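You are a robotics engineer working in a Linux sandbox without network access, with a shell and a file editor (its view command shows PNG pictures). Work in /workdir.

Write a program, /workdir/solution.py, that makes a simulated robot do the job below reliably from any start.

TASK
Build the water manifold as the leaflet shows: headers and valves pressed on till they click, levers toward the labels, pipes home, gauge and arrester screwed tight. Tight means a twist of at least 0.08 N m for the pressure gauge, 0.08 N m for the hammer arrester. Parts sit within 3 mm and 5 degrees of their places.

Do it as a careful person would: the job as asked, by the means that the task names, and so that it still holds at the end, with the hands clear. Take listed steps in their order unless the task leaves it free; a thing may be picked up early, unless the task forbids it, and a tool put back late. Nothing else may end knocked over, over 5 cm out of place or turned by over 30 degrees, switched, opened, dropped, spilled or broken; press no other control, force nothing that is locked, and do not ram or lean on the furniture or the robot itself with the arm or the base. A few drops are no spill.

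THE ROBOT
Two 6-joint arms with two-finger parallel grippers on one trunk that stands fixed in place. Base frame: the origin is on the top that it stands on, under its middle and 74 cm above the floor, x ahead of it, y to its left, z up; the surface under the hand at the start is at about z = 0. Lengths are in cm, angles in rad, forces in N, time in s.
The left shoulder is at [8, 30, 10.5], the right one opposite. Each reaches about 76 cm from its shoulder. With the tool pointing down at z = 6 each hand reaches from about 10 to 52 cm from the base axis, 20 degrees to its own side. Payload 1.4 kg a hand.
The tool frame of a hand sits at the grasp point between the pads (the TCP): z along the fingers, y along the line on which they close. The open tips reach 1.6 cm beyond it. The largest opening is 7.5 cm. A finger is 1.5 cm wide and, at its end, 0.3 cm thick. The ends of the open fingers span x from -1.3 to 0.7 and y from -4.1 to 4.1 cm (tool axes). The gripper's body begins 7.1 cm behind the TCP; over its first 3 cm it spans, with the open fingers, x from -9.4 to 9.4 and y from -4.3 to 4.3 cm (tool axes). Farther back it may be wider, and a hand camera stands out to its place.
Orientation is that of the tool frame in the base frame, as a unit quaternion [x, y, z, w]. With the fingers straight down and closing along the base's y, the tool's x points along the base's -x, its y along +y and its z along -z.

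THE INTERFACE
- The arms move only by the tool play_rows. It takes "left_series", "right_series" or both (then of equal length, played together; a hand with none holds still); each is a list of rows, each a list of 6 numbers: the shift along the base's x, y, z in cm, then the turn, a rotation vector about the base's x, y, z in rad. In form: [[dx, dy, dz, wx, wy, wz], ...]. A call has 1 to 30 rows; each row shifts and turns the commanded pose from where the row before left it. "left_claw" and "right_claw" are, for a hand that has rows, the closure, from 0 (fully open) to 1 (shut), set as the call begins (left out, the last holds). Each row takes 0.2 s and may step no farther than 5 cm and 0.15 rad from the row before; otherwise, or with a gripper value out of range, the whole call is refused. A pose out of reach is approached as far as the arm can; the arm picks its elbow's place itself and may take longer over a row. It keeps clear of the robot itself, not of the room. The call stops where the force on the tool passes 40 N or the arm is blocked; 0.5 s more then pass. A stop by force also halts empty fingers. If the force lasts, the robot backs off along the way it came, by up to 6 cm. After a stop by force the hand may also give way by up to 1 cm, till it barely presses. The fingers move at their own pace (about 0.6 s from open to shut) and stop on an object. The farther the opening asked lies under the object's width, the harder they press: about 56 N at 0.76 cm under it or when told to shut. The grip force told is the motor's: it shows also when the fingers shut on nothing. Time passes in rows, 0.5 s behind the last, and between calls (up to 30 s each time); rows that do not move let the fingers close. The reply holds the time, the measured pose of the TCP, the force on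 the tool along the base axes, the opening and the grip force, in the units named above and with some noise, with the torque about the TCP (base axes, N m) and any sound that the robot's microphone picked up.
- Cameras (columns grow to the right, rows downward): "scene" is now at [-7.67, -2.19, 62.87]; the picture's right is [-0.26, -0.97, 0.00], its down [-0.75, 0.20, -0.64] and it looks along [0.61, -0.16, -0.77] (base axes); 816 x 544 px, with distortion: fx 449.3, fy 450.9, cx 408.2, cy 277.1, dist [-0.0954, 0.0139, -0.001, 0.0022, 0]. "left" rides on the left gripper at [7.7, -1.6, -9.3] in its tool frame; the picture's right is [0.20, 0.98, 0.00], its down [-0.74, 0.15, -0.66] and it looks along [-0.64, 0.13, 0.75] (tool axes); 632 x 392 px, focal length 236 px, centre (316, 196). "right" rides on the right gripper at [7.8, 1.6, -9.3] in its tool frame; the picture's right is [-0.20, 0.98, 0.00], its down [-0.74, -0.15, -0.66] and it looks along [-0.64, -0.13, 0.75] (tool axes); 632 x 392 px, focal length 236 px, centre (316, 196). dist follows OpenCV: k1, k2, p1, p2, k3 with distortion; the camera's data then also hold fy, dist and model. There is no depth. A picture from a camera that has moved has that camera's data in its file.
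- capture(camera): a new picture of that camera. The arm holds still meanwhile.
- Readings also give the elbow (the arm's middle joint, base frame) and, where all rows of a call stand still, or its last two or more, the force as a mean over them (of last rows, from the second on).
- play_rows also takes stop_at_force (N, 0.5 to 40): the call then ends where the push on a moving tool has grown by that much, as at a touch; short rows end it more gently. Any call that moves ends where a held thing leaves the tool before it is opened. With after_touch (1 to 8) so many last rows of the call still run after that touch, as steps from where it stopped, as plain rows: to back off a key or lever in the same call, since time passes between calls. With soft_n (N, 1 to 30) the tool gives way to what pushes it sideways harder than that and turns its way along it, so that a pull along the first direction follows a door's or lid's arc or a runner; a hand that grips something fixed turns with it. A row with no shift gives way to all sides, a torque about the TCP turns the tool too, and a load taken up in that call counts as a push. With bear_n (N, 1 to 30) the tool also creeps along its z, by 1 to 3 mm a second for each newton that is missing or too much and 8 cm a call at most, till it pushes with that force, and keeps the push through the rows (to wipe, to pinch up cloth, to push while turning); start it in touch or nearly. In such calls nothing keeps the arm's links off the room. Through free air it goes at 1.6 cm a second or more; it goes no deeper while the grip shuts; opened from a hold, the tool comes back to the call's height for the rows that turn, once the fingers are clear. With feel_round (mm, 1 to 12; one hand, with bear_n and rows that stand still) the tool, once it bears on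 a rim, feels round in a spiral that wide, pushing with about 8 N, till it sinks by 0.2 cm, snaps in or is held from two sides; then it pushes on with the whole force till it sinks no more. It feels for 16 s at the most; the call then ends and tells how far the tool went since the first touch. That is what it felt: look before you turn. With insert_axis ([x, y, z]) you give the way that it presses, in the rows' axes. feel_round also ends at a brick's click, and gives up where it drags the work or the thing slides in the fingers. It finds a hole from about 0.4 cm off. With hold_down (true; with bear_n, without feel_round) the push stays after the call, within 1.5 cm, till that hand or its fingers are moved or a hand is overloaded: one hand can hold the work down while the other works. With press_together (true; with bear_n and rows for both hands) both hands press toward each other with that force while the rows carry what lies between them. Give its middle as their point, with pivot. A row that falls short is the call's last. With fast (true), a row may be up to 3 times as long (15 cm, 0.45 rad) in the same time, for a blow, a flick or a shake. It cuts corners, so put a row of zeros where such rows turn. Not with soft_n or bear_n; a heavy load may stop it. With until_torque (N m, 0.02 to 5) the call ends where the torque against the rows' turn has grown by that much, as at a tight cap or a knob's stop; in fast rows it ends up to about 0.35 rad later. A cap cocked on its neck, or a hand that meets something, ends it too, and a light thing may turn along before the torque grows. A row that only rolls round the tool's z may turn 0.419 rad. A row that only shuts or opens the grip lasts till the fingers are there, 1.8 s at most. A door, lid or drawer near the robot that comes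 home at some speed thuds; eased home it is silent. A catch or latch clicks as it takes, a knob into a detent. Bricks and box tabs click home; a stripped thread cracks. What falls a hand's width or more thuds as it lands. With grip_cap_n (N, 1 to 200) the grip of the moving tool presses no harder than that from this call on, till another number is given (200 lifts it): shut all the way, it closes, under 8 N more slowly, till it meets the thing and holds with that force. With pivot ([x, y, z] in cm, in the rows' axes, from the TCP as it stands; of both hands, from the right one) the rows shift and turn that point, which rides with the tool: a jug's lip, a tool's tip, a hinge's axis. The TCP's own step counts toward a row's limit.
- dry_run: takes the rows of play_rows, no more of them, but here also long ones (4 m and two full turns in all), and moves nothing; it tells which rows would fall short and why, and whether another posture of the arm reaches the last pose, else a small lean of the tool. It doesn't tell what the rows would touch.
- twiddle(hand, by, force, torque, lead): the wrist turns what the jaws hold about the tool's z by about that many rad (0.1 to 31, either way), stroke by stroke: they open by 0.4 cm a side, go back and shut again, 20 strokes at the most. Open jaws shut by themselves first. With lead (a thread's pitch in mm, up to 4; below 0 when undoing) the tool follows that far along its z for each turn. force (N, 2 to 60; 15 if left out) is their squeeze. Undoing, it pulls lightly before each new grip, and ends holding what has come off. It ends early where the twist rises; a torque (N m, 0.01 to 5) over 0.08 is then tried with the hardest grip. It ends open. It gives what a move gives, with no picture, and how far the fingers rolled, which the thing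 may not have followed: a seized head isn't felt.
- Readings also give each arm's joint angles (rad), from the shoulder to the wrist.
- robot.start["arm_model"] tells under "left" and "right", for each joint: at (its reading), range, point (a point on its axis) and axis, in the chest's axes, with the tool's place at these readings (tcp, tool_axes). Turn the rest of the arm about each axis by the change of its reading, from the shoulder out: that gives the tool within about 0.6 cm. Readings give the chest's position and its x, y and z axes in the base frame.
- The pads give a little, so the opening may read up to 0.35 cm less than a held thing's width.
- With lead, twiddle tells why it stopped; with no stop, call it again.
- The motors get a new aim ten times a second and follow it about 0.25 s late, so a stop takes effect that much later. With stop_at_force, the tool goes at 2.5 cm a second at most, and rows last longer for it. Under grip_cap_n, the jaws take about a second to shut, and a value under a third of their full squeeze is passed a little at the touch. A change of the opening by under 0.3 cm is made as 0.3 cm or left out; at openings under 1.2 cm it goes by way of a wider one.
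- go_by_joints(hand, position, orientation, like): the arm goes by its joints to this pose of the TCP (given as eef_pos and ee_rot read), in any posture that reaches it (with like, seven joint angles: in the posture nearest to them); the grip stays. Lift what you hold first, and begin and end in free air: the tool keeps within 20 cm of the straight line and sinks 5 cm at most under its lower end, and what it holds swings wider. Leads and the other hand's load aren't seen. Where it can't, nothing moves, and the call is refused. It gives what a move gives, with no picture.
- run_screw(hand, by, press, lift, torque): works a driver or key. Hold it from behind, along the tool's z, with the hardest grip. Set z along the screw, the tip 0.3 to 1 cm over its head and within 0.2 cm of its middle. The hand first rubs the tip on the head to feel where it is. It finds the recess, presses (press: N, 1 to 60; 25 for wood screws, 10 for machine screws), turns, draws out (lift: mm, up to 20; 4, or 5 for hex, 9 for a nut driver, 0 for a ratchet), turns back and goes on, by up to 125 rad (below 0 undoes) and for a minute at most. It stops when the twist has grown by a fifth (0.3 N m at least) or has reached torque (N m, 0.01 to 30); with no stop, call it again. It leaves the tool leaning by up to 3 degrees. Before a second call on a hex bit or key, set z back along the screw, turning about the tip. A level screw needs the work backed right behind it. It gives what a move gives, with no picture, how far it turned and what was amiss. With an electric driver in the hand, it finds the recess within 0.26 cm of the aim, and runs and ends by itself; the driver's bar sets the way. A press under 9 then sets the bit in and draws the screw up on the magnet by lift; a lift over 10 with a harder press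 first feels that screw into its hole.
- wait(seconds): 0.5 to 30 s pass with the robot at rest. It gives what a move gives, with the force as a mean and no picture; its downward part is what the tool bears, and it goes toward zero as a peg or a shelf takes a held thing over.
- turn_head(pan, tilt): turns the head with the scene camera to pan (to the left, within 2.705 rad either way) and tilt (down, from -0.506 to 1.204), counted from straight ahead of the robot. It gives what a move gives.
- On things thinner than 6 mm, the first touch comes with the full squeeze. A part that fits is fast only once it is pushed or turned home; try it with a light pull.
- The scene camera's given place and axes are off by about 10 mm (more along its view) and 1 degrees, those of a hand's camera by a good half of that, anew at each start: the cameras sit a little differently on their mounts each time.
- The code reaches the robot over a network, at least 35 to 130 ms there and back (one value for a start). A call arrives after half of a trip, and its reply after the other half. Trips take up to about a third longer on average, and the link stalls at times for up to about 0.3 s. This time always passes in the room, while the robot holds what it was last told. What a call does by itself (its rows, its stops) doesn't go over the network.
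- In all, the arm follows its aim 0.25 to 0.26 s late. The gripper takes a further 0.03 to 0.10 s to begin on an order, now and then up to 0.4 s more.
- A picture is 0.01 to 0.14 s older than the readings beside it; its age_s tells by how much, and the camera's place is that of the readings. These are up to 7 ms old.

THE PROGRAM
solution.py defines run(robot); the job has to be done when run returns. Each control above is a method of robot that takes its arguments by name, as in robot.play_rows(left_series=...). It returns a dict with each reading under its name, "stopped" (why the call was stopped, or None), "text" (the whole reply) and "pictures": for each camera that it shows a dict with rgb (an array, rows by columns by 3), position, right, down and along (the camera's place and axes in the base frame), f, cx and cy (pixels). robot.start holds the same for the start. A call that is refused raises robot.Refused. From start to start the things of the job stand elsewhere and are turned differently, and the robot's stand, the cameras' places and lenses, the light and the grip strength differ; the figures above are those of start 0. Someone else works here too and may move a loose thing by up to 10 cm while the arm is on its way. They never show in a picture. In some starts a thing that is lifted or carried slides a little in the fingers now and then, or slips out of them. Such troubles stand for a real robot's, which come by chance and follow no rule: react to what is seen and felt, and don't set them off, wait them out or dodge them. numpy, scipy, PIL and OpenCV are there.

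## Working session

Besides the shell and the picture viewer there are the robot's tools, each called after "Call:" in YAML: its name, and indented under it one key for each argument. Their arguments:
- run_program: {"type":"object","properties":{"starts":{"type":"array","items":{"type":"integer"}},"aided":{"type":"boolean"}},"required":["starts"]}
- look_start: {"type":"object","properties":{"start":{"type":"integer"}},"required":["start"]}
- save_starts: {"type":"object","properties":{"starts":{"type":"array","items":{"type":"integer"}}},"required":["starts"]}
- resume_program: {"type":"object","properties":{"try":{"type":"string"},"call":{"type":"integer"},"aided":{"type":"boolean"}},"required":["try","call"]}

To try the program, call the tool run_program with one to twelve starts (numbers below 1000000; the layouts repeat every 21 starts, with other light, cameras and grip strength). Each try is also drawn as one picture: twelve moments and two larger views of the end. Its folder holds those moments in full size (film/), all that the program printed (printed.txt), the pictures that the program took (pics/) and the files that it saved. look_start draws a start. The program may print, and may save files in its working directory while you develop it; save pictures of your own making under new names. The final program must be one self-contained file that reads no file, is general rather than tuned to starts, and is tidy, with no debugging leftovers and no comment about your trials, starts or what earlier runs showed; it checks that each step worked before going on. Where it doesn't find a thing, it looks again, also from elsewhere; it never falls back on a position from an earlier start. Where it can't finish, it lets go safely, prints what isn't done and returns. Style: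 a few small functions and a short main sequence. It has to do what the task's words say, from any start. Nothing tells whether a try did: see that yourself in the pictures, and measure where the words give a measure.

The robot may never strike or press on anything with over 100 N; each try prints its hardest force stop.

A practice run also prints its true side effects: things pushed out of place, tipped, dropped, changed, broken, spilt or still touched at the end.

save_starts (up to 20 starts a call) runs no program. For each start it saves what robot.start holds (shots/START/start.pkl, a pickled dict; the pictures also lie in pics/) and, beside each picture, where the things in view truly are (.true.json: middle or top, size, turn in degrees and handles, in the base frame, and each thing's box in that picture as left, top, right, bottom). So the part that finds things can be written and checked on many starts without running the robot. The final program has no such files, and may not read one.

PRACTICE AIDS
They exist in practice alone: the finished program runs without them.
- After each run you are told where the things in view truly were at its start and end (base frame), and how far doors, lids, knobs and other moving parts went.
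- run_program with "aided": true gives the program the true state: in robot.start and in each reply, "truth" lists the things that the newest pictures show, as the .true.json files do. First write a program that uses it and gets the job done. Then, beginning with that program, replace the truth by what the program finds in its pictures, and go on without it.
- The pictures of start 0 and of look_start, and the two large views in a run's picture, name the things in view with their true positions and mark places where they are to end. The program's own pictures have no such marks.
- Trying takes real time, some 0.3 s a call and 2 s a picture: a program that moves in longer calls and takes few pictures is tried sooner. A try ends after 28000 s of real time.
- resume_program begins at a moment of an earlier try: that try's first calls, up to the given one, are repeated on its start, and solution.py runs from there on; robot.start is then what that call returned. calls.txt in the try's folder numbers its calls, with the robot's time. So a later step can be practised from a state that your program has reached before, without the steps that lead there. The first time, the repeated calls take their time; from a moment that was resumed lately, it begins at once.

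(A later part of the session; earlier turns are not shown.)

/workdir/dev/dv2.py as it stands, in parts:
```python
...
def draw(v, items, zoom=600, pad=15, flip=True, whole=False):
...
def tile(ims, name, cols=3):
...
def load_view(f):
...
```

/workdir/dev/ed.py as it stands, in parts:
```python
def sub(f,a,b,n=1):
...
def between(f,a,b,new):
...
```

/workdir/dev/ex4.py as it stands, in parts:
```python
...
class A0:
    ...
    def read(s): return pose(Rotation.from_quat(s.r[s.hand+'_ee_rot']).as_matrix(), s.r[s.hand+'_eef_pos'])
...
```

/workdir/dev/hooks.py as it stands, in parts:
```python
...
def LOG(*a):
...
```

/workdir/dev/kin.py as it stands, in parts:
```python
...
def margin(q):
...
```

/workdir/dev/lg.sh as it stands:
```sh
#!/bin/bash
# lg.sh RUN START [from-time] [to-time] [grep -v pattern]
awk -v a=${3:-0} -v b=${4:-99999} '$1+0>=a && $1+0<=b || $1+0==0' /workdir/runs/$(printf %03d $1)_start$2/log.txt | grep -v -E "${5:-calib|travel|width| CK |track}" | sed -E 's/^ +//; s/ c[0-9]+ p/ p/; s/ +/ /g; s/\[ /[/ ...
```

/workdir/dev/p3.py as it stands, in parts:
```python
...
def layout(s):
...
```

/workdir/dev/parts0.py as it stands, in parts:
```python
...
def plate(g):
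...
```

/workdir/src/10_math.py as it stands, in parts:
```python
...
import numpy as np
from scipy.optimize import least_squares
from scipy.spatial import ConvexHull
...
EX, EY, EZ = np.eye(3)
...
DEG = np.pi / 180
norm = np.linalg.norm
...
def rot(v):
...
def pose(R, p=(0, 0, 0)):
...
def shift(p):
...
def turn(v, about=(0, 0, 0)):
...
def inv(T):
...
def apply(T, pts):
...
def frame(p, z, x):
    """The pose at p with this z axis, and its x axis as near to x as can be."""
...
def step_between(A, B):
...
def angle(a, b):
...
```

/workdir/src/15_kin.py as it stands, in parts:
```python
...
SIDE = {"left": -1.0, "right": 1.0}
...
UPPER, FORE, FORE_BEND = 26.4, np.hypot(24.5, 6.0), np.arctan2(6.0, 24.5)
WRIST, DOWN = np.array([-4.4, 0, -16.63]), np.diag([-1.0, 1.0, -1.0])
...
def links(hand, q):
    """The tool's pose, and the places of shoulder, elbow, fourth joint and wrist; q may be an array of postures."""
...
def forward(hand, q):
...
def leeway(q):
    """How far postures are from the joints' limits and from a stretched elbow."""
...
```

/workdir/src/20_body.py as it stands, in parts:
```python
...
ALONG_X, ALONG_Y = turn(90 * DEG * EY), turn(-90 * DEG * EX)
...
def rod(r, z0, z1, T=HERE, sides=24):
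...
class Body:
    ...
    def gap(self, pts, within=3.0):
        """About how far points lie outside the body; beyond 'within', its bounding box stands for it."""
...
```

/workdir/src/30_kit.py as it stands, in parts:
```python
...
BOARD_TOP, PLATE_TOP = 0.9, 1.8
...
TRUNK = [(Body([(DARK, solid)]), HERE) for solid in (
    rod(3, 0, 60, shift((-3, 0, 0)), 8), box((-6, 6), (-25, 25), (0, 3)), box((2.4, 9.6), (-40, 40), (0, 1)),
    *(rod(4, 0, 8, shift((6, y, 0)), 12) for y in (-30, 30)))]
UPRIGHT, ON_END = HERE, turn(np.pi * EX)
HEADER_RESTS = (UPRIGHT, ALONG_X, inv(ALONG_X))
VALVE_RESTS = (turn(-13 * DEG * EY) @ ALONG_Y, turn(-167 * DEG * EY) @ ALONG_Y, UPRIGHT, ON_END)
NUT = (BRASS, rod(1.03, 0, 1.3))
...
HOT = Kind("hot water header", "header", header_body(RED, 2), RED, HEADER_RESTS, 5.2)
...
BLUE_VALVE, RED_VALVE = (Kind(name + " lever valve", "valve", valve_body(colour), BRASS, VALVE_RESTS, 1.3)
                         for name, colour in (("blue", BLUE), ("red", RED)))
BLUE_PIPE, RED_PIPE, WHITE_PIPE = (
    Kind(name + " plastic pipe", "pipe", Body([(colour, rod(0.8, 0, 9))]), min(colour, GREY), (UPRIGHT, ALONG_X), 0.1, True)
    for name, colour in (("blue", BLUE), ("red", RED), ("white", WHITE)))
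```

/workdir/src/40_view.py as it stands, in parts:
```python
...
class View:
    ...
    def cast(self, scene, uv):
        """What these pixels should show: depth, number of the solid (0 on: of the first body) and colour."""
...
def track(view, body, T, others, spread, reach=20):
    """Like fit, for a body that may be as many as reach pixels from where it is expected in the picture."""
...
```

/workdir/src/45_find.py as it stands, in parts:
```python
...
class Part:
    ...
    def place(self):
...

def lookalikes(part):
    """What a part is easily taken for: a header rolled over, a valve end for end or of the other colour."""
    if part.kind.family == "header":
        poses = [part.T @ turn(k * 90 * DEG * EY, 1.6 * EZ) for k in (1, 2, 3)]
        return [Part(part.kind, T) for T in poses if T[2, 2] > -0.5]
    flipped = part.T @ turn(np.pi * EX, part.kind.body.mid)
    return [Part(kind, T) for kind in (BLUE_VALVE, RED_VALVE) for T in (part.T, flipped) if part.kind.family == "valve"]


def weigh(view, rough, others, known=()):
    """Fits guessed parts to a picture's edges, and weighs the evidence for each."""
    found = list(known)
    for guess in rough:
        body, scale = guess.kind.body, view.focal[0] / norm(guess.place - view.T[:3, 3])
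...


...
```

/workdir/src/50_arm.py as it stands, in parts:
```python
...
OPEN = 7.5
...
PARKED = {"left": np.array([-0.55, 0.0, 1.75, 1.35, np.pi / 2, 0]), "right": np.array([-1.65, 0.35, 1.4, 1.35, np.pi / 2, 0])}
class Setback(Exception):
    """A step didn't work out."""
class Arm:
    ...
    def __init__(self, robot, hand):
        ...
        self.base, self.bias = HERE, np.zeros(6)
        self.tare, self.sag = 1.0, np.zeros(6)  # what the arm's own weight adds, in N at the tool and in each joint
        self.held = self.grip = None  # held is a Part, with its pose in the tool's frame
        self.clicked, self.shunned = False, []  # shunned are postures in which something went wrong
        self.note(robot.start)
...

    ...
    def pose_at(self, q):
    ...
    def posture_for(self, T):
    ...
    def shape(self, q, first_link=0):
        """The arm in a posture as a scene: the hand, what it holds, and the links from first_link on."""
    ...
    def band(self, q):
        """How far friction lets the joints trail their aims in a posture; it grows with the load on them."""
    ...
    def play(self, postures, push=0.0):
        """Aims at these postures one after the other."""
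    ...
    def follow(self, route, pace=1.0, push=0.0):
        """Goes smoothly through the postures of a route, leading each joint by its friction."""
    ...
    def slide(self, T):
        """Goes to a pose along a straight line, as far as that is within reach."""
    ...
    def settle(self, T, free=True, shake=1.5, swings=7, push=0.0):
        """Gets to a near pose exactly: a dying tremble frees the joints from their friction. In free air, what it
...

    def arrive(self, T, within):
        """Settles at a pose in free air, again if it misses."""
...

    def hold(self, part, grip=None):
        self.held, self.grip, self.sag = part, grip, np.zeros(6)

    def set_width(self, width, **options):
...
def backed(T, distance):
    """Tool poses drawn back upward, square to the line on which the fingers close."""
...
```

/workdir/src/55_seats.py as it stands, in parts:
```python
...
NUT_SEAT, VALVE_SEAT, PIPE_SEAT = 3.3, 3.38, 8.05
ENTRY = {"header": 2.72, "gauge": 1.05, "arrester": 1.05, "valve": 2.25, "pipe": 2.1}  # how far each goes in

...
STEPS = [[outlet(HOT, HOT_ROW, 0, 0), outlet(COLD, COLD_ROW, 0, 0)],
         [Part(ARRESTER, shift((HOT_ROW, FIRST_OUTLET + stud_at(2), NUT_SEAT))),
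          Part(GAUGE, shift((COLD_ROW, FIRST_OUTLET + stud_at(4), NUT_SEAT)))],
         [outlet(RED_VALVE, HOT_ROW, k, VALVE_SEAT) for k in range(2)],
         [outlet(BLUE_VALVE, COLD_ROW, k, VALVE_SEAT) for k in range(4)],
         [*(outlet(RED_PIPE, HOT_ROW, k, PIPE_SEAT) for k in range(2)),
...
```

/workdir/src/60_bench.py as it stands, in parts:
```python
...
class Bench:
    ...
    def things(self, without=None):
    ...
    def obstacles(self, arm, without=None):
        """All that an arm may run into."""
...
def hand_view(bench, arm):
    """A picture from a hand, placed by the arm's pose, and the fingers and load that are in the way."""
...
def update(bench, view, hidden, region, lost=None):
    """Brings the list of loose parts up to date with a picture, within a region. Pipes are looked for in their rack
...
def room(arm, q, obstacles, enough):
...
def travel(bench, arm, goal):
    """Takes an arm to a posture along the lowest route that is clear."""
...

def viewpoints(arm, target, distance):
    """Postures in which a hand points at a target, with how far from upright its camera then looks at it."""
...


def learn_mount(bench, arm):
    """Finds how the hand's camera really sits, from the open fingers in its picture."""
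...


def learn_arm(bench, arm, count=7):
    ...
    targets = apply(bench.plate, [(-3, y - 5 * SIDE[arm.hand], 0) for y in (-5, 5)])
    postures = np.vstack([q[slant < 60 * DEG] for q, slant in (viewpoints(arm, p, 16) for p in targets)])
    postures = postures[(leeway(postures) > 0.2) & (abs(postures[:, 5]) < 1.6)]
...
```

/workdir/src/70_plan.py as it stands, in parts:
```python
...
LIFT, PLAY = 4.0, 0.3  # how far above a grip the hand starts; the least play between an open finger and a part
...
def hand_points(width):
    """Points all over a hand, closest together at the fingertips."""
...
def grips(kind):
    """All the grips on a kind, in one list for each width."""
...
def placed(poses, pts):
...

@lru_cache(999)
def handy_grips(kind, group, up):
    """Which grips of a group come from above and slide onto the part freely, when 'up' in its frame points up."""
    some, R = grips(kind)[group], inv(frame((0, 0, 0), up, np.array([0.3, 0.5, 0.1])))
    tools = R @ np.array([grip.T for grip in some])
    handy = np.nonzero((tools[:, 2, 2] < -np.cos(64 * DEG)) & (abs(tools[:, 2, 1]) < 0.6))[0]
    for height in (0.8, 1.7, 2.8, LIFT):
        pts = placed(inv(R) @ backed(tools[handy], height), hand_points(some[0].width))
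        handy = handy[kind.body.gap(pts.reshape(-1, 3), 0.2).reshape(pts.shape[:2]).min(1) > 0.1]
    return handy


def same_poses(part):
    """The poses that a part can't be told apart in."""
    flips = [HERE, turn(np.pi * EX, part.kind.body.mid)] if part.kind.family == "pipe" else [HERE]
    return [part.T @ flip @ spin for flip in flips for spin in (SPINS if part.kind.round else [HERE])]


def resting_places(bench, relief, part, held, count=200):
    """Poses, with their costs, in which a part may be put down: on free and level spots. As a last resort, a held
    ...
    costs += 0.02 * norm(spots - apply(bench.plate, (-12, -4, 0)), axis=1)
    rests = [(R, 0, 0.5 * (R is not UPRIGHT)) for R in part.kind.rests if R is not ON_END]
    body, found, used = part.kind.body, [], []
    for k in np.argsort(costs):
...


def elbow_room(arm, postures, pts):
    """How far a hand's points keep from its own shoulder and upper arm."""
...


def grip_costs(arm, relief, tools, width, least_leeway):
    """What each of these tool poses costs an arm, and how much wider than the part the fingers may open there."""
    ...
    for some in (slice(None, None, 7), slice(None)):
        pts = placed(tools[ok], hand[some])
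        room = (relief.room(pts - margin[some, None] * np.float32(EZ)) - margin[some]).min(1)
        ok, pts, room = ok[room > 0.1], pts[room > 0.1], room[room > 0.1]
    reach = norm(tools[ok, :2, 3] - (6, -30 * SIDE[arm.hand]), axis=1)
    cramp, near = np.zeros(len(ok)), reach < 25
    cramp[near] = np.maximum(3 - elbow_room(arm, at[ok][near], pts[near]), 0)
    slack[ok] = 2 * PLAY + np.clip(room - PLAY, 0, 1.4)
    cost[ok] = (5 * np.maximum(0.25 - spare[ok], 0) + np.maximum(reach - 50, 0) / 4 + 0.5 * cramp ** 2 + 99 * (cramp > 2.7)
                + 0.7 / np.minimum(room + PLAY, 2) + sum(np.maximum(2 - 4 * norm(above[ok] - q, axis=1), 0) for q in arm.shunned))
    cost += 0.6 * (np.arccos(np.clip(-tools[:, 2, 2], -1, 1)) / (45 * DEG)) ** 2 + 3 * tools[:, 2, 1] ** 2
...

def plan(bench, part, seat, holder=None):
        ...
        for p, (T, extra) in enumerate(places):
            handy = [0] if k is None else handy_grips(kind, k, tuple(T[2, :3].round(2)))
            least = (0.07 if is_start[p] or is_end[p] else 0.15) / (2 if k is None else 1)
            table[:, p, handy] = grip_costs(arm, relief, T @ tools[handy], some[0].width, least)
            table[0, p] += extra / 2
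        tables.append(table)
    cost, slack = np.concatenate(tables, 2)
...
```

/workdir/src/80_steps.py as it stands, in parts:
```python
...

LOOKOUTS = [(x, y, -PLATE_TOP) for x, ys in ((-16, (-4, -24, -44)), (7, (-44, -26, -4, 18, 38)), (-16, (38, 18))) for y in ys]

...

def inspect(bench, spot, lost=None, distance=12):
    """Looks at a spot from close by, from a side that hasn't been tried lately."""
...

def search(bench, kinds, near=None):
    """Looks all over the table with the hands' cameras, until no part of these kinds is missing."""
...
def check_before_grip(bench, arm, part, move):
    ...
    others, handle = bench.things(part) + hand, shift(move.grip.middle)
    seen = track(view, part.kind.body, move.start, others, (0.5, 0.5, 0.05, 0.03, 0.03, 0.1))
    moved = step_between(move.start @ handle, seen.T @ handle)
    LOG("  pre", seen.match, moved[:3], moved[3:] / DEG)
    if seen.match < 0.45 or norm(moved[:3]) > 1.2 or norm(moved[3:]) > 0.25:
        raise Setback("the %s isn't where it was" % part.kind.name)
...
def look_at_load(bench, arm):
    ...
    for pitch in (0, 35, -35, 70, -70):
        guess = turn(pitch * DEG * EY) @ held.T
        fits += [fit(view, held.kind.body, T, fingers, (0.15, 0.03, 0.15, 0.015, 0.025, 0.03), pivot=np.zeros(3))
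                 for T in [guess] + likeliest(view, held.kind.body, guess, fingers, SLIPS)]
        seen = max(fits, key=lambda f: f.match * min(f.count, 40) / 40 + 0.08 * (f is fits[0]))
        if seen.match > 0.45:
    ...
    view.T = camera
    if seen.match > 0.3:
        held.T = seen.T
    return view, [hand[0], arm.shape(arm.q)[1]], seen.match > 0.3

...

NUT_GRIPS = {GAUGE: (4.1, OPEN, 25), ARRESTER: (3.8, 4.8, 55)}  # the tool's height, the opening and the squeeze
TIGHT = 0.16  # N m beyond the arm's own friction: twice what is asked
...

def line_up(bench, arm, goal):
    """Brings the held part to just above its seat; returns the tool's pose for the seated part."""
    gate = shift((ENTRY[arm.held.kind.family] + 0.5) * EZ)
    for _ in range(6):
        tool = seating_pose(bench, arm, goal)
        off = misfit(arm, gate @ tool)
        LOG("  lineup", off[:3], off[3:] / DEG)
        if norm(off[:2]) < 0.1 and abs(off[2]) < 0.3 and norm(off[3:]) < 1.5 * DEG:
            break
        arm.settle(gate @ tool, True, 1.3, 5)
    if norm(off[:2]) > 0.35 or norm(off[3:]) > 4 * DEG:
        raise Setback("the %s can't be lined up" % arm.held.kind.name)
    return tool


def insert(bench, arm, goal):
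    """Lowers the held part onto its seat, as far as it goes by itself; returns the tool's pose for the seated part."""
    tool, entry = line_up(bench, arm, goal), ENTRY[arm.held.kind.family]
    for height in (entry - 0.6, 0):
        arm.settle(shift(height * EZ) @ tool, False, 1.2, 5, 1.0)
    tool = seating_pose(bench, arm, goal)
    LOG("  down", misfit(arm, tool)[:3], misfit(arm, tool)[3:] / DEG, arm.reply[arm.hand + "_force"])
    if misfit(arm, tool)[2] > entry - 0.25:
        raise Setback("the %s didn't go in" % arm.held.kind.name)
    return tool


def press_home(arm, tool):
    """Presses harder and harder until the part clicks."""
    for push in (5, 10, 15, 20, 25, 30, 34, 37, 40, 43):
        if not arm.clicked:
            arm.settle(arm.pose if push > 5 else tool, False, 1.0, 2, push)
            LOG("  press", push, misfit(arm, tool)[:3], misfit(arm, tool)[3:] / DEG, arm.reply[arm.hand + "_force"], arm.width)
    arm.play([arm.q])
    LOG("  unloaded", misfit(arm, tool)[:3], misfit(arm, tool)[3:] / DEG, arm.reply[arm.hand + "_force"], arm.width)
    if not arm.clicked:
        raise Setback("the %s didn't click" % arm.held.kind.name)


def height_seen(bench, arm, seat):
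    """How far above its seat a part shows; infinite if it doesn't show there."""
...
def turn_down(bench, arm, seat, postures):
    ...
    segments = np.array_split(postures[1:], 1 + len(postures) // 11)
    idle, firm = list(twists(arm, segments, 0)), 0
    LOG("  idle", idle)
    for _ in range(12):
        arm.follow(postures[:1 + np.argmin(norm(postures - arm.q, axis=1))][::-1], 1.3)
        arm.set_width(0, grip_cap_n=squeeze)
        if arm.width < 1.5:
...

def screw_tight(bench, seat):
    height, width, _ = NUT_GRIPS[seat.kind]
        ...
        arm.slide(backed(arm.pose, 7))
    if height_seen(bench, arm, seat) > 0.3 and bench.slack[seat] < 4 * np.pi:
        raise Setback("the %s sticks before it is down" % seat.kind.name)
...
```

```bash
cd /workdir; cat > dev/t6.py <<'E'
exec(open('dev/dv2.py').read())
for s in (11,12,13,6):
    f=sorted(glob.glob('runs/018_start%d/view*.pkl'%s))[-1]; L=load_view(f); b=L.b
    for a in b.arms: a.told=forward(a.hand,PARKED[a.hand]); a.width=7.5; a.held=None
    for p in b.loose:
        if p.kind.family=='pipe': continue
        arm=b.arms[int(p.place[1]<-3)]; ob=b.obstacles(arm); out=[]
        for dist in (12,17):
            q,sl=viewpoints(arm,p.place,dist); r=np.array([room(arm,x,ob,2.5) for x in q]); out.append((len(q),int((r>=2.5).sum()),round(float(r.max()),6) if len(q) else None))
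        print(s,p.kind.name,p.place.round(1),out)
E
python3 dev/t6.py
```

```text
11 blue lever valve [ 28.2 -48.1   2. ] [(89, 75, 2.5), (65, 58, 2.5)]
11 blue lever valve [ 28.6 -43.3   2.1] [(91, 64, 2.5), (34, 34, 2.5)]
11 red lever valve [ 53.5 -44.5   2. ] [(64, 0, 2.105304), (50, 19, 2.5)]
11 blue lever valve [ 18.5 -19.5   1.6] [(23, 23, 2.5), (0, 0, None)]
11 blue lever valve [ 51.6 -23.1   2. ] [(69, 18, 2.5), (64, 27, 2.5)]
12 red lever valve [ 35.  -54.6   1.4] [(72, 47, 2.5), (72, 64, 2.5)]
12 blue lever valve [ 23.5 -55.9   1.5] [(89, 81, 2.5), (71, 65, 2.5)]
12 blue lever valve [ 33.8 -31.8   2. ] [(85, 52, 2.5), (65, 61, 2.5)]
12 red lever valve [ 51.9 -36.8   2. ] [(68, 0, 2.415525), (59, 24, 2.5)]
12 blue lever valve [ 19.5 -13.6   2. ] [(71, 49, 2.5), (11, 11, 2.5)]
12 blue lever valve [ 21.3 -32.3   2.1] [(17, 17, 2.5), (0, 0, None)]
13 blue lever valve [ 18.5 -56.9   1.1] [(101, 85, 2.5), (51, 43, 2.5)]
13 blue lever valve [ 34.  -34.1   2.1] [(89, 59, 2.5), (62, 56, 2.5)]
13 blue lever valve [ 22.5 -28.8   2.2] [(28, 27, 2.5), (0, 0, None)]
13 blue lever valve [ 14.1 -33.1   1.1] [(0, 0, None), (0, 0, None)]
6 pressure gauge [20.  23.6  3.4] [(0, 0, None), (0, 0, None)]
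6 red lever valve [ 52.  -37.1   2. ] [(71, 0, 2.487008), (66, 25, 2.5)]
6 blue lever valve [ 36.2 -34.8   2. ] [(95, 75, 2.5), (70, 67, 2.5)]
6 red lever valve [ 33.8 -42.6   2.1] [(106, 84, 2.5), (50, 46, 2.5)]
6 blue lever valve [ 25.5 -58.    1.1] [(98, 83, 2.5), (73, 70, 2.5)]
6 blue lever valve [ 16.5 -18.3   1.1] [(62, 52, 2.5), (1, 1, 2.5)]
6 blue lever valve [ 18.2 -26.5   1.7] [(5, 5, 2.5), (0, 0, None)]
```

```bash
cd /workdir; f(){ echo "== $1"; dev/lg.sh 18 $1 $2 $3 "calib| CK |track|say|travel|$5" | grep -E '^[0-9]' | sed -E 's/lever valve|water header//; s/ cost.*//; s/load \[[^]]*\]/load/' | cut -c1-135 | head -${4:-8}; }; f 12 1398 1424 12 'est-true'; f 5 160 212 16 xxx; python3 - <<'E'
import pickle,cv2,numpy as np,glob
ims=[]
for s,k in ((12,-1),(5,29)):
    fs=sorted(glob.glob('runs/018_start%d/view*.pkl'%s)); f=fs[k] if k<0 else 'runs/018_start%d/view%03d.pkl'%(s,k)
    d=pickle.load(open(f,'rb')); im=d['rgb']; ims.append(cv2.resize(im[::-1,::-1],(474,294),interpolation=cv2.INTER_AREA)); print(f,d['t'])
cv2.imwrite('/tmp/a.png',np.hstack(ims)[...,::-1])
E
```

```text
== 12
1403.0 p121 width 5.42 -> 5.37 grip 0.10
1410.8 p122 pre 0.64 [-0.25 -0.01 -0.04] [-0.17 1.1 -0.35]
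1413.7 p122 settle right miss [-0.04 0.13 -0.00|0.3 -0.2 -0.1] F [1.4, -0.9, -0.2] tare 0.14
1417.6 p122 settle right miss [0.17 0.04 0.63|-0.3 -0.6 0.0] F [0.7, -0.9, 0.9] tare 0.14
1418.8 p122 width 0 -> 0.00 grip 45.50
1421.1 p122 width 5.42 -> 5.43 grip 0.20
1422.7 p122 SETBACK the fingers missed the red 
1423.7 p122 width 7.50 -> 7.51 grip 0.10
1423.7 p122 SETBACK no place to look from
1423.7 p122 SETBACK no place to look from
1423.7 p122 SETBACK no place to look from
1423.7 p122 SETBACK no place to look from
== 5
164.4 p26 settle left miss [-0.16 0.16 0.34|0.7 0.5 0.1] F [-0.3, -0.6, -1.9] tare 0.90
166.1 p26 width 4.80 -> 4.80 grip 0.00
167.9 p26 PLAN hot  [23.11 39.72 1.6 ] left steps 2 h[0. -5.5 4.6] w3.6/2.8 tilt 36->54 to [33. 20. 1.] up1
170.5 p26 width 3.56 -> 3.60 grip 0.00
176.0 p27 pre 0.75 [-0.19 -0.11 0.03] [-0.82 1.25 0.22]
178.9 p27 settle left miss [-0.18 -0.27 0.20|-0.5 0.3 -0.3] F [0.2, 0.4, 0.2] tare 0.64
181.2 p27 settle left miss [-0.07 -0.16 0.16|-0.7 0.1 0.1] F [0.8, 2.1, 0.0] tare 0.33
185.2 p27 settle left miss [0.15 -0.17 3.14|0.2 -0.6 0.4] F [-3.4, -5.9, 14.3] tare 0.33
186.7 p27 width 3.56 -> 3.60 grip 0.10
188.2 p27 SETBACK something is in the fingers' way
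189.2 p27 width 7.50 -> 7.50 grip 0.10
191.8 p28 update hot water [23.1 39.8 1.9] 0.81
191.8 p28 PLAN hot  [23.08 39.84 1.9 ] left steps 2 h[0. 0. 4.6] w3.6/2.8 tilt 38->54 to [38. 20. 1.] up1
196.2 p28 width 3.56 -> 3.60 grip 0.00
199.4 p29 pre 0.64 [-0.05 -0.26 0.02] [0.21 -1.6 -0.56]
202.3 p29 settle left miss [-0.36 -0.21 0.03|-0.7 1.3 -0.1] F [0.7, -0.4, -0.1] tare 0.25
runs/018_start12/view122.pkl 1410.8
runs/018_start5/view029.pkl 199.4
```

```bash
cd /workdir; cat > dev/t7.py <<'E'
exec(open('dev/dv2.py').read())
ims=[]
for s,k,kind in ((5,27,HOT),(5,29,HOT),(12,122,RED_VALVE)):
    L=load_view('runs/018_start%d/view%03d.pkl'%(s,k)); p=min([p for p in L.b.loose if p.kind is kind],key=lambda p:norm(p.place-L.arm.pose[:3,3]))
    o=L.b.things(p)+L.hid
    f=track(L.v,kind.body,p.T,o,(0.6,0.6,0.4,0.03,0.03,0.1)); print(f.match,f.count,step_between(p.T,f.T),L.arm.pose[:3,3],L.arm.pose[:3,2])
    ims.append(draw(L.v,[(kind.body,f.T,o)],330,60))
tile(ims,'a')
E
python3 dev/t7.py
```

```text
0.7452229299363057 314 [-0.169 -0.086 -0.019 -0.017  0.021  0.004] [20.086 41.662  6.449] [-0.022 -0.595 -0.804]
0.8639455782312925 294 [-0.159 -0.332 -0.293 -0.005 -0.009 -0.014] [25.903 41.99   6.4  ] [-0.031 -0.606 -0.795]
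0.7089552238805971 134 [-0.184 -0.067 -0.264  0.001  0.025  0.004] [ 36.2   -53.943   7.041] [ 0.025 -0.076 -0.997]
```

View /workdir/v/a.png

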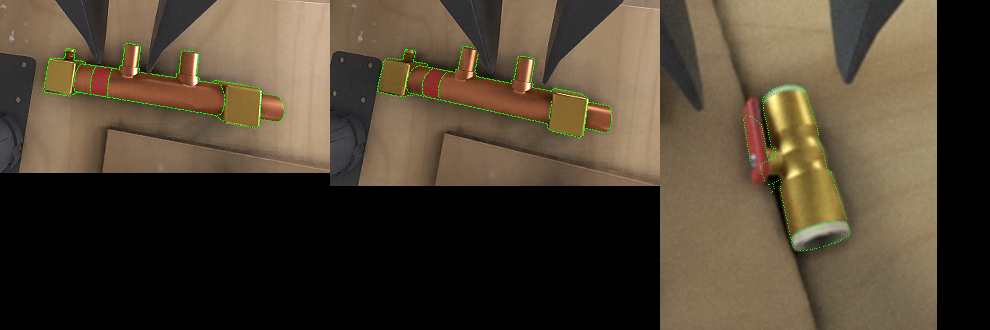

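```bash
cd /workdir; cat > dev/t8.py <<'E'
exec(open('dev/dv2.py').read())
ims=[]
best=[]
for f in sorted(glob.glob('runs/018_start5/view*.pkl'))[:62]:
    d=pickle.load(open(f,'rb')); c=apply(inv(d['T']),(22,52,2)); uv=c[:2]/c[2]*d['focal']+d['centre']
    if c[2]>5 and 40<uv[0]<590 and 30<uv[1]<250: best.append((norm(c),f,uv))
for n,f,uv in sorted(best)[:4]:
    d=pickle.load(open(f,'rb')); im=d['rgb'].copy(); cv2.circle(im,tuple(int(x) for x in uv),5,(0,255,0),2); print(f,n)
    ims.append(cv2.resize(im[::-1,::-1],(474,294),interpolation=cv2.INTER_AREA))
tile(ims,'a',2)
E
python3 dev/t8.py
```

```text
runs/018_start5/view026.pkl 21.420262090603234
runs/018_start5/view028.pkl 26.7149563240648
runs/018_start5/view032.pkl 26.864055551847553
runs/018_start5/view030.pkl 27.004799798327987
```

View /workdir/v/a.png

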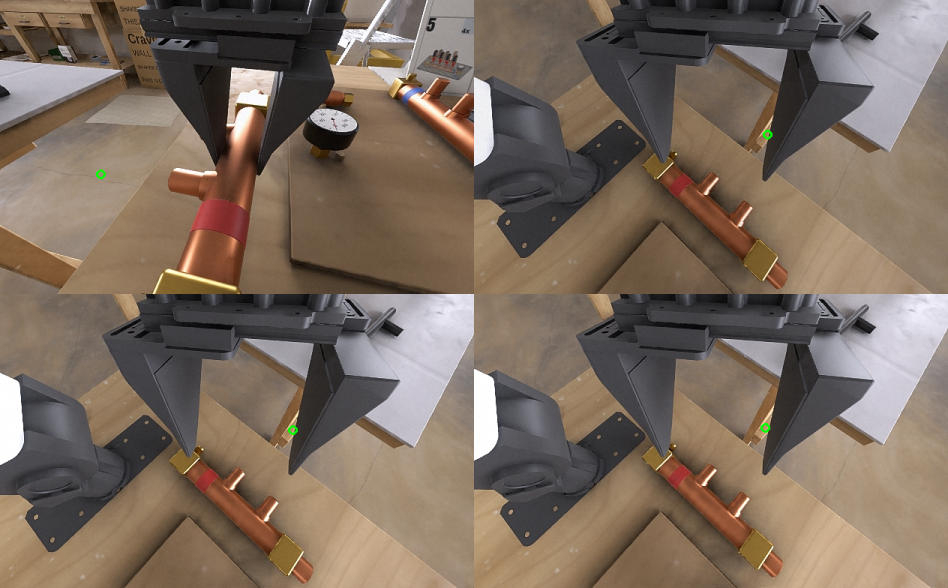

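```bash
cd /workdir; python3 - <<'E'
import sys; sys.path.insert(0,'dev')
from ed import *
f='src/10_math.py'
sub(f,'from scipy.optimize','from scipy.linalg import hadamard\nfrom scipy.optimize')
f='src/30_kit.py'
sub(f,'VALVE_RESTS = (turn(-13 * DEG * EY) @ ALONG_Y, turn(-167 * DEG * EY) @ ALONG_Y, UPRIGHT, ON_END)','VALVE_RESTS = (*(turn(roll * DEG * EY) @ ALONG_Y for roll in (-13, -167, -90, 90)), UPRIGHT, ON_END)')
sub(f,'rod(0.8, 0, 9)','rod(0.787, 0, 9)')
f='src/45_find.py'
between(f,'def lookalikes','def weigh','''def lookalikes(part):
    """What a part is easily taken for: itself rolled over, a valve end for end or of the other colour."""
    if part.kind.family == "header":
        poses = [part.T @ turn(k * 90 * DEG * EY, 1.6 * EZ) for k in (1, 2, 3)]
        return [Part(part.kind, T) for T in poses if T[2, 2] > -0.5]
    if part.kind.family == "valve":
        flipped = part.T @ turn(np.pi * EX, part.kind.body.mid)
        return [Part(kind, T) for kind in (BLUE_VALVE, RED_VALVE) for T in (part.T, flipped)] + [
            Part(part.kind, part.T @ turn(roll * DEG * EZ)) for roll in (-40, 40)]
    return []


''')
f='src/55_seats.py'
sub(f,'ENTRY = {"header": 2.72, "gauge": 1.05, "arrester": 1.05, "valve": 2.25, "pipe": 2.1}  # how far each goes in',
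'''# How far above its seat each family meets the rim, and under which height it has entered for sure.
ENTRY = {"header": (2.72, 1.4), "gauge": (1.0, 0.7), "arrester": (1.05, 0.72), "valve": (2.25, 1.7), "pipe": (2.1, 1.2)}''')
f='src/50_arm.py'
sub(f,'''        self.held = self.grip = None  # held is a Part, with its pose in the tool's frame
''','''        self.hold(None)
''')
sub(f,'''        self.tare, self.sag = 1.0, np.zeros(6)  # what the arm's own weight adds, in N at the tool and in each joint
''','''        self.tare = 1.0  # what the arm's own weight adds, in N at the tool; sag is the rest of it, in each joint
''')
sub(f,'''        self.held, self.grip, self.sag = part, grip, np.zeros(6)
''','''        """Notes what the fingers hold: a Part with its pose in the tool's frame. anchor is that pose before any slip."""
        self.held, self.anchor, self.grip, self.sag = part, part and part.T, grip, np.zeros(6)
''')
sub(f,'''    def arrive(''','''    def jiggle(self, poses):
        """Goes slowly through near poses, trembling a different way at each, so that a part finds its hole."""
        aims, signs = [], hadamard(8)[:, 1:7]
        for k, q in enumerate(self.posture_for(np.array(poses))):
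            aims += 2 * [q + 1.25 * self.band(q) * signs[k // 2 % 8] * (-1) ** k]
        self.play([*aims, q])

    def arrive(''')
f='src/60_bench.py'
between(f,'def viewpoints','def learn_mount','''def viewpoints(arm, target, offset):
    """Postures that have a target at an offset in the tool's frame, with how far from upright the camera sees it."""
    leans = [np.zeros(3)] + [tilt * DEG * rot(k * 45 * DEG * EZ)[0] for tilt in (20, 40, 55) for k in range(8)]
    poses = np.array([pose(rot(lean) @ rot(k * 30 * DEG * EZ) @ DOWN, target) @ inv(shift(offset))
                      for lean in leans for k in range(12)])
    postures, eyes = arm.posture_for(poses), (poses @ arm.mount)[:, :3, 3] - target
    ok = leeway(postures) > 0.1
    return postures[ok], np.arccos(eyes[ok, 2] / norm(eyes[ok], axis=1))


''')
sub(f,'viewpoints(arm, p, 16)','viewpoints(arm, p, (-1, 0, 16))')
f='src/70_plan.py'
between(f,'@lru_cache(999)','def same_poses','''@lru_cache(999)
def handy_grips(kind, group, up):
    """Which grips of a group come from above and slide onto the part freely, when 'up' in its frame points up;
    and which of these wouldn't if the hand were a little off."""
    def free(tools):
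        ok = np.arange(len(tools))
        for height in (0.8, 1.7, 2.8, LIFT):
            pts = placed(inv(R) @ backed(tools[ok], height), hand_points(some[0].width))
            ok = ok[kind.body.gap(pts.reshape(-1, 3), 0.2).reshape(pts.shape[:2]).min(1) > 0.1]
        return np.isin(np.arange(len(tools)), ok)

    some, R = grips(kind)[group], inv(frame((0, 0, 0), up, np.array([0.3, 0.5, 0.1])))
    tools = R @ np.array([grip.T for grip in some])
    handy = np.nonzero((tools[:, 2, 2] < -np.cos(64 * DEG)) & (abs(tools[:, 2, 1]) < 0.6))[0]
    handy = handy[free(tools[handy])]
    return handy, ~(free(tools[handy] @ shift(0.5 * EX)) & free(tools[handy] @ shift(-0.5 * EX)))


''')
between(f,'def elbow_room','def grip_costs','''def elbow_room(arm, postures, hand):
    """How far a hand's points keep from its own upper arm and the stand, as the robot itself reckons it."""
    tools, (shoulder, elbow, *_) = links(arm.hand, postures)
    pts, along = placed(tools, hand), (elbow - shoulder)[:, None] / UPPER
    t = np.clip(((pts - shoulder[:, None]) * along).sum(2), 0, UPPER)
    upper = norm(pts - shoulder[:, None] - t[..., None] * along, axis=2) - np.interp(t, (1, 5), (3.9, 2.8))
    stand = [body.gap(pts.reshape(-1, 3), 0).reshape(t.shape) - 1 for body, _ in TRUNK[1:3]]
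    return np.min([upper, *stand], (0, 2))


''')
sub(f,'''        pts = placed(tools[ok], hand[some])
        room = (relief.room(pts - margin[some, None] * np.float32(EZ)) - margin[some]).min(1)
        ok, pts, room = ok[room > 0.1], pts[room > 0.1], room[room > 0.1]
    reach = norm(tools[ok, :2, 3] - (6, -30 * SIDE[arm.hand]), axis=1)
    cramp, near = np.zeros(len(ok)), reach < 25
    cramp[near] = np.maximum(3 - elbow_room(arm, at[ok][near], pts[near]), 0)
    slack[ok] = 2 * PLAY + np.clip(room - PLAY, 0, 1.4)
    cost[ok] = (5 * np.maximum(0.25 - spare[ok], 0) + np.maximum(reach - 50, 0) / 4 + 0.5 * cramp ** 2 + 99 * (cramp > 2.7)
''','''        room = (relief.room(placed(tools[ok], hand[some]) - margin[some, None] * np.float32(EZ)) - margin[some]).min(1)
        ok, room = ok[room > 0.1], room[room > 0.1]
    reach = norm(tools[ok, :2, 3] - (6, -30 * SIDE[arm.hand]), axis=1)
    cramp, near = np.zeros(len(ok)), reach < 25
    cramp[near] = np.maximum(3 - elbow_room(arm, at[ok][near], hand), 0)
    stretch = np.maximum(reach - 50, 0) / 4 + 8 * np.maximum(FORE_BEND + 0.7 - above[ok, 2], 0)
    slack[ok] = 2 * PLAY + np.clip(room - PLAY, 0, 1.4)
    cost[ok] = (5 * np.maximum(0.25 - spare[ok], 0) + stretch + 0.5 * cramp ** 2 + 99 * (cramp > 2.7)
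''')
sub(f,'handy = [0] if k is None else','handy, snug = ([0], 0) if k is None else')
sub(f,'''            table[0, p] += extra / 2
''','''            table[0, p, handy] += extra / 2 + snug
''')
sub(f,'''    rests = [(R, 0, 0.5 * (R is not UPRIGHT)) for R in part.kind.rests if R is not ON_END]
''','''    rests = [(R, 0, 0.5 * (R is not UPRIGHT)) for R in part.kind.rests if not any(R is shaky for shaky in SHAKY)]
''')
f='src/30_kit.py'
sub(f,'VALVE_RESTS = (*(turn(roll * DEG * EY) @ ALONG_Y for roll in (-13, -167, -90, 90)), UPRIGHT, ON_END)','''SHAKY = (ON_END, *(turn(roll * DEG * EY) @ ALONG_Y for roll in (-90, 90)))  # found so at times, but never put down so
VALVE_RESTS = (*(turn(roll * DEG * EY) @ ALONG_Y for roll in (-13, -167)), UPRIGHT, *SHAKY)''')

f='src/80_steps.py'
between(f,'def inspect(','def search(','''def lookout(bench, arm, spot, distance):
    """A posture with a clear sight of a spot, and unlike those tried lately; None if the arm has none."""
    options, obstacles = [], bench.obstacles(arm)
    for extra, offset in ((0, (-1, 0, 0)), (0.3, (-1, 0, 4)), (0.4, (4, 0, -1)), (0.4, (-7, 0, -2)), (0.6, (0, 9, -2)), (0.6, (0, -9, -2))):
        postures, slant = viewpoints(arm, spot, distance * EZ + offset)
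        tried = sum(np.maximum(0.8 - norm(postures - q, axis=1), 0) for q in [q for q, _ in bench.looks] + arm.shunned)
        options += zip(extra + slant + tried + 0.2 * norm(postures - arm.q, axis=1), postures)
    screens = [(body, T) for body, T in bench.things() if body.gap(apply(inv(T), [spot]))[0] > 0.5]
    for _, q in sorted(options, key=lambda option: option[0]):
        eye = (arm.pose_at(q) @ arm.mount)[:3, 3]
        if (elbow_room(arm, q[None], hand_points(OPEN)) > 1.5 and room(arm, q, obstacles, 2.5) >= 2.5 and
                all(body.cast(apply(inv(T), eye), (spot - eye)[None] @ T[:3, :3])[0] > 0.95 for body, T in screens)):
            return q


def inspect(bench, spot, lost=None, distance=12):
    """Looks at a spot from close by; from the head, if no hand can."""
    for arm in bench.arms[::-1 if spot[1] < -3 else 1]:
        take_turn(bench, arm)
        if arm.width < OPEN - 0.3:
            arm.set_width(OPEN)
        goal = lookout(bench, arm, spot, distance)
        if goal is not None:
            bench.looks.append((goal, spot))
            travel(bench, arm, goal)
            for part in update(bench, *hand_view(bench, arm), lambda point: norm((point - spot)[:2]) < distance + 3, lost):
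                part.sure &= norm((part.place - spot)[:2]) < 8
            return
    bench.looks.append((arm.q, spot))
    survey(bench, lost)


''')
sub(f,'LOOKOUTS = [(x, y, -PLATE_TOP) for','LOOKOUTS = [(x, y, 0.2) for')
sub(f,'(0.5, 0.5, 0.05, 0.03, 0.03, 0.1))','(0.6, 0.6, 0.4, 0.03, 0.03, 0.1))')
sub(f,'norm(moved[:3]) > 1.2 or','norm(moved[:3]) > 1.5 or')
sub(f,'''        guess = turn(pitch * DEG * EY) @ held.T
''','''        guess = turn(pitch * DEG * EY) @ arm.anchor
''')
sub(f,'+ 0.08 * (f is fits[0]))','+ 0.12 * (f is fits[0]))')
sub(f,'''    if seen.match > 0.3:
        held.T = seen.T
''','''    if seen.match > 0.3:
        held.T, arm.anchor = seen.T, arm.anchor if seen is fits[0] else seen.T
''')
between(f,'def line_up','def height_seen','''def line_up(bench, arm, goal):
    """Brings the held part to just above its seat; returns the tool's pose for the seated part."""
    gate = shift((ENTRY[arm.held.kind.family][0] + 0.5) * EZ)
    tool = seating_pose(bench, arm, goal)
    arm.slide(gate @ tool)
    for k in range(6):
        arm.settle(gate @ tool, True, 1.2, 5)
        tool = seating_pose(bench, arm, goal)
        off = misfit(arm, gate @ tool)
        LOG("  lineup", off[:3], off[3:] / DEG)
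        if k and norm(off[:2]) < 0.12 + 0.02 * k and abs(off[2]) < 0.3 and norm(off[3:]) < 1.5 * DEG:
            break
    if norm(off[:2]) > 0.35 or norm(off[3:]) > 4 * DEG:
        raise Setback("the %s can't be lined up" % arm.held.kind.name)
    return tool


def insert(bench, arm, goal):
    """Lowers the held part onto its seat until it has entered, trying a little to each side if it doesn't.
    Returns the tool's pose for the seated part."""
    rim, inside = ENTRY[arm.held.kind.family]
    heights = np.r_[np.linspace(rim + 0.3, rim - 0.6, 12), np.linspace(rim - 0.6, inside - 0.45, 4)]
    for aside in ((0, 0), (0, 0), (0.15, 0), (-0.15, 0), (0, 0.15), (0, -0.15)):
        tool = line_up(bench, arm, goal)
        arm.jiggle([shift((*aside, height)) @ tool for height in heights])
        tool = seating_pose(bench, arm, goal)
        LOG("  down", misfit(arm, tool)[:3], misfit(arm, tool)[3:] / DEG, arm.reply[arm.hand + "_force"])
        if misfit(arm, tool)[2] < inside:
            return tool
        arm.slide(shift(0.8 * EZ) @ arm.pose)
    raise Setback("the %s didn't go in" % arm.held.kind.name)


def press_home(bench, arm, goal, tool):
    """Presses harder and harder until the held part has clicked, if it is one that does, and shows to be down."""
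    silent, pushes = arm.held.kind.family == "pipe", iter((10, 15, 20, 24, 28, 32, 35, 38, 41, 44))
    arm.settle(tool, False, 1.0, 2, 5)
    for push in pushes:
        clicked = arm.clicked
        arm.settle(arm.pose, False, 1.0, 2, push)
        LOG("  press", push, misfit(arm, tool)[:3], misfit(arm, tool)[3:] / DEG, arm.reply[arm.hand + "_force"], arm.width)
        if clicked or silent and push > 20:
            arm.play([arm.q])
            height = misfit(arm, seating_pose(bench, arm, goal))[2]
            LOG("  unloaded", height, arm.reply[arm.hand + "_force"])
            if height < (0.5 if silent else 0.25):
                return
    raise Setback("the %s didn't go home" % arm.held.kind.name)


''')
sub(f,'''            press_home(arm, tool)
    except Setback:
        if not arm.clicked:
            arm.grip = replace(arm.grip, cost=arm.grip.cost + 4)
            arm.slide(backed(arm.pose, LIFT))
            raise
''','''            press_home(bench, arm, move.goal, tool)
    except Setback:
        arm.play([arm.q])
        if not arm.clicked:
            arm.grip = replace(arm.grip, cost=arm.grip.cost + 6)
            arm.slide(backed(arm.pose, LIFT))
            raise
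''')
sub(f,'''silent, pushes = arm.held.kind.family == "pipe", iter((10, 15, 20, 24, 28, 32, 35, 38, 41, 44))''','''silent = arm.held.kind.family == "pipe"''')
sub(f,'for push in pushes:','for push in (10, 15, 20, 24, 28, 32, 35, 38, 41, 44):')
sub(f,'ARRESTER: (3.8, 4.8, 55)','ARRESTER: (4.0, 5.2, 55)')
between(f,'def screw_tight','    if height_seen(bench, arm, seat) > 0.3 and','''def way_in(arm, postures):
    """Tool poses that lead from above a nut, leaning if need be, to one of the postures of its stroke; and to which."""
    for lean, k in product((0, 15, -15, 30, -30, 40, -40), range(len(postures))):
        T = arm.pose_at(postures[k])
        way = np.array([*(backed(T @ turn(lean * DEG * EY), height) for height in (7.5, 4, 0)), T])
        if leeway(arm.posture_for(way[:3])).min() > 0.15:
            return way, k
    raise Setback("the %s hand can't get at the nut" % arm.hand)


def go_round(arm, postures, k):
    """Goes along a stroke to its k-th posture."""
    now = np.argmin(norm(postures - arm.q, axis=1))
    arm.follow(postures[np.linspace(now, k, abs(now - k) + 1).round().astype(int)], 1.3)


def screw_tight(bench, seat):
    height, width, _ = NUT_GRIPS[seat.kind]
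    T = bench.plate @ seat.T @ shift(height * EZ)
    options = [(stroke(arm, T, lean * DEG), arm, abs(lean)) for arm in bench.arms for lean in (0, 8, -8)]
    postures, arm, _ = max(options, key=lambda option: len(option[0]) - 2 * option[2])
    way, k = way_in(arm, postures)
    take_turn(bench, arm)
    arm.set_width(width)
    travel(bench, arm, arm.posture_for(way[0]))
    try:
        for T in way[2:]:
            arm.slide(T)
        turn_down(bench, arm, seat, postures)
    finally:
        arm.play([arm.q])
        arm.set_width(width, grip_cap_n=200)
        go_round(arm, postures, k)
        for T in way[2::-2]:
            arm.slide(T)
''')
sub(f,'''    idle, firm = list(twists(arm, segments, 0)), 0
''','''    go_round(arm, postures, 0)
    idle, firm = list(twists(arm, segments, 0)), 0
''')
sub(f,'''        arm.follow(postures[:1 + np.argmin(norm(postures - arm.q, axis=1))][::-1], 1.3)
''','''        go_round(arm, postures, 0)
''')
E
cat dev/p3.py | head -40
```

```text
exec(open('/workdir/dev/p1.py').read().split("if __name__")[0])
from multiprocessing import Pool
def pose_from(t,k):
    yaw,tilt=t['yaw']*DEG,t['tilt']*DEG; h=lambda a:np.array([np.cos(a),np.sin(a),0])
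    if k.family=='header':
        R=rot(EZ*(yaw+np.pi/2))
        if t['tilt']>45: R=R@rot(EY*-tilt)
    elif t['tilt']<20 or k.family in('gauge','pipe'): R=rot(EZ*(yaw+np.pi/2))@rot(EX*tilt)
    elif k.family=='arrester': R=frame((0,0,0),h(yaw+np.pi/2)*np.sin(tilt)+EZ*np.cos(tilt),EZ)[:3,:3]
    else:
        def Rof(a):
            z=h(a)*np.sin(tilt)+EZ*np.cos(tilt); y=unit(-EZ+z*z[2]); return np.column_stack([np.cross(y,z),y,z])@rot(EZ*-15*DEG)
        def e(a): y=-Rof(a)[:,1]; return abs((np.arctan2(y[1],y[0])-yaw+np.pi)%(2*np.pi)-np.pi)
        R=Rof(min(np.arange(0,360,2)*DEG,key=e))
    return pose(R,np.array(t['centre'])-R@k.body.mid)
def layout(s):
    b=load_ck('/workdir/runs/016_start1/'+sorted(f for f in os.listdir('/workdir/runs/016_start1') if f.startswith('ck') and len(f)==8)[0]); b.plate=P0.copy(); b.mounted=[]; b.loose=[]
    for a in b.arms: a.bias=np.zeros(6); a.base=HERE; a.width=OPEN; a.shunned=[]
    for t in truth(s)+truth(s+21):
        if t['name'] in [k.name for k in KINDS] and all(norm(p.place-t['centre'])>0.8 for p in b.loose):
            k=kind_of(t['name']); b.loose.append(Part(k,pose_from(t,k)))
    return b
def sim(s):
    b=layout(s); out=[]; n=0; cpu=time.process_time()
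    def pick_(b,part,m): got.append((part,m))
    globals()['pick']=pick_
    for p in b.loose: p.sure=True
    for step in STEPS:
        for _ in range(12):
            seats={}
            for seat in step:
                if seat not in b.mounted and any(p.kind is seat.kind for p in b.loose): seats.setdefault(seat.kind,seat)
            if not seats: break
            got=[]
            try: fetch(b,seats)
            except Setback as e: out.append(str(e)); b.loose=[p for p in b.loose if p.sure]; continue
            part,m=got[0]; n+=m.steps
            if part.kind not in seats: out.append('ASIDE %s %s %s'%(part.kind.name[:9],part.place.round(0),desc(m))); part.T=m.goal; continue
            if m.cost>3.5 or '-v' in sys.argv: out.append('%s %s %s'%(part.kind.name[:6],part.place.round(0),desc(m)))
            b.loose.remove(part); b.add(seats[part.kind])
```

```bash
cd /workdir; cat dev/p1.py | head -22; cat > dev/t9.py <<'E'
exec(open('/workdir/dev/p3.py').read().split("def sim")[0])
b=layout(0)
for a in b.arms: a.told=forward(a.hand,PARKED[a.hand])
for seat in STEPS[1]:
    T=b.plate@seat.T@shift(NUT_GRIPS[seat.kind][0]*EZ)
    options=[(stroke(arm,T,lean*DEG),arm,abs(lean)) for arm in b.arms for lean in (0,8,-8)]
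    postures,arm,l=max(options,key=lambda o:len(o[0])-2*o[2]); t=time.process_time(); way,k=way_in(arm,postures)
    print(seat.kind.name,arm.hand,len(postures),l,k,angle(way[0][:3,2],-EZ)/DEG,arm.posture_for(way).round(2),leeway(postures).round(2)[::6],time.process_time()-t)
t=time.process_time();n=0
for s in range(21):
    b=layout(s); b.looks=[]
    for a in b.arms: a.told=forward(a.hand,PARKED[a.hand])
    for p in [p.place for p in b.loose if p.kind.family!='pipe']+(list(apply(b.plate,LOOKOUTS)) if s==0 else []):
        arm=b.arms[int(p[1]<-3)]; q=lookout(b,arm,p,12); n+=1
        if q is None: print(s,p,'none')
        elif norm((arm.pose_at(q)@arm.mount)[:3,3]-p)>27.5: print(s,p,'far')
print((time.process_time()-t)/n)
E
python3 dev/t9.py
```

```text
exec(open('/workdir/dev/dv2.py').read())
def desc(m,part=None):
    if not m: return 'NONE'
    T=m.start@m.grip.T; G=m.goal@m.grip.T
    return '%s steps %d h%s w%.1f/%.1f tilt %.0f->%.0f to %s up%.0f cost %.1f'%(m.arm.hand,m.steps,np.round(m.grip.middle,1),m.width,m.release,angle(T[:3,2],-EZ)/DEG,angle(G[:3,2],-EZ)/DEG,m.goal[:3,3].round(0),m.goal[2,2],m.cost)
def load_ck(f):
    d=pickle.load(open(f,'rb')); b=Bench.__new__(Bench); vars(b).update(d['rest']); b.looks=[]; b.plate,b.mounted,b.arms,b.built,b.slack=d['plate'],[],[],PLATE.body,{}
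    for k in d['mounted']: b.add(SEATS[k])
    b.loose=[Part(kind_of(n),*r) for n,*r in d['loose']]
    for a in d['arms']: x=Arm.__new__(Arm); x.shunned=[]; vars(x).update(a); x.told=forward(x.hand,PARKED[x.hand]); b.arms.append(x)
    return b
if __name__=='__main__':
    b=load_ck('/workdir/runs/013_start1/ck43.pkl')
    for seat in SEATS[:6]+SEATS[10:11]:
        c=[p for p in b.loose if p.kind is seat.kind]
        if not c: print(' no',seat.kind.name); b.add(seat); continue
        part=c[0]
        for i in range(4):
            t0=time.time(); m=plan(b,part,seat); print(' ',seat.kind.name[:12],part.place.round(0),desc(m,part),'cpu %.1f'%(time.time()-t0))
            if not m: break
            b.loose.remove(part); m.arm.hold(Part(part.kind,inv(m.grip.T)),m.grip); m.arm.width=m.grip.width
            t0=time.time(); m2=plan(b,Part(part.kind,shift(4*EZ)@m.start),seat,m.arm); print('     held',desc(m2),'cpu %.1f'%(time.time()-t0)); m.arm.hold(None)
hammer arrester right 60 0 24 15.00000000042639 [[ 0.43  0.5   1.02  1.38  1.47 -0.38]
 [ 0.43  0.46  1.22  1.22  1.47 -0.38]
 [ 0.43  0.45  1.39  1.06  1.47 -0.38]
 [ 0.47  0.73  0.97  1.45  1.57 -0.35]] [0.09 0.21 0.17 0.12 0.09 0.08 0.09 0.13 0.18 0.22] 0.05384857899999995
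pressure gauge right 62 0 0 15.00000000042639 [[ 0.53 -0.14  1.86  1.35  1.82 -1.85]
 [ 0.53 -0.14  2.    1.22  1.82 -1.85]
 [ 0.53 -0.12  2.14  1.05  1.82 -1.85]
 [ 0.37 -0.06  2.02  1.19  1.57 -2.  ]] [0.06 0.35 0.35 0.34 0.34 0.33 0.34 0.34 0.35 0.35 0.15] 0.022308481999999907
0.08275820025454547
```

```bash
cd /workdir; time python3 dev/p3.py 2>&1 | cut -c1-260
```

```text
Still running in the background as job /tmp/bash_jobs.1000/5aac18902037 (pid 7485).
```

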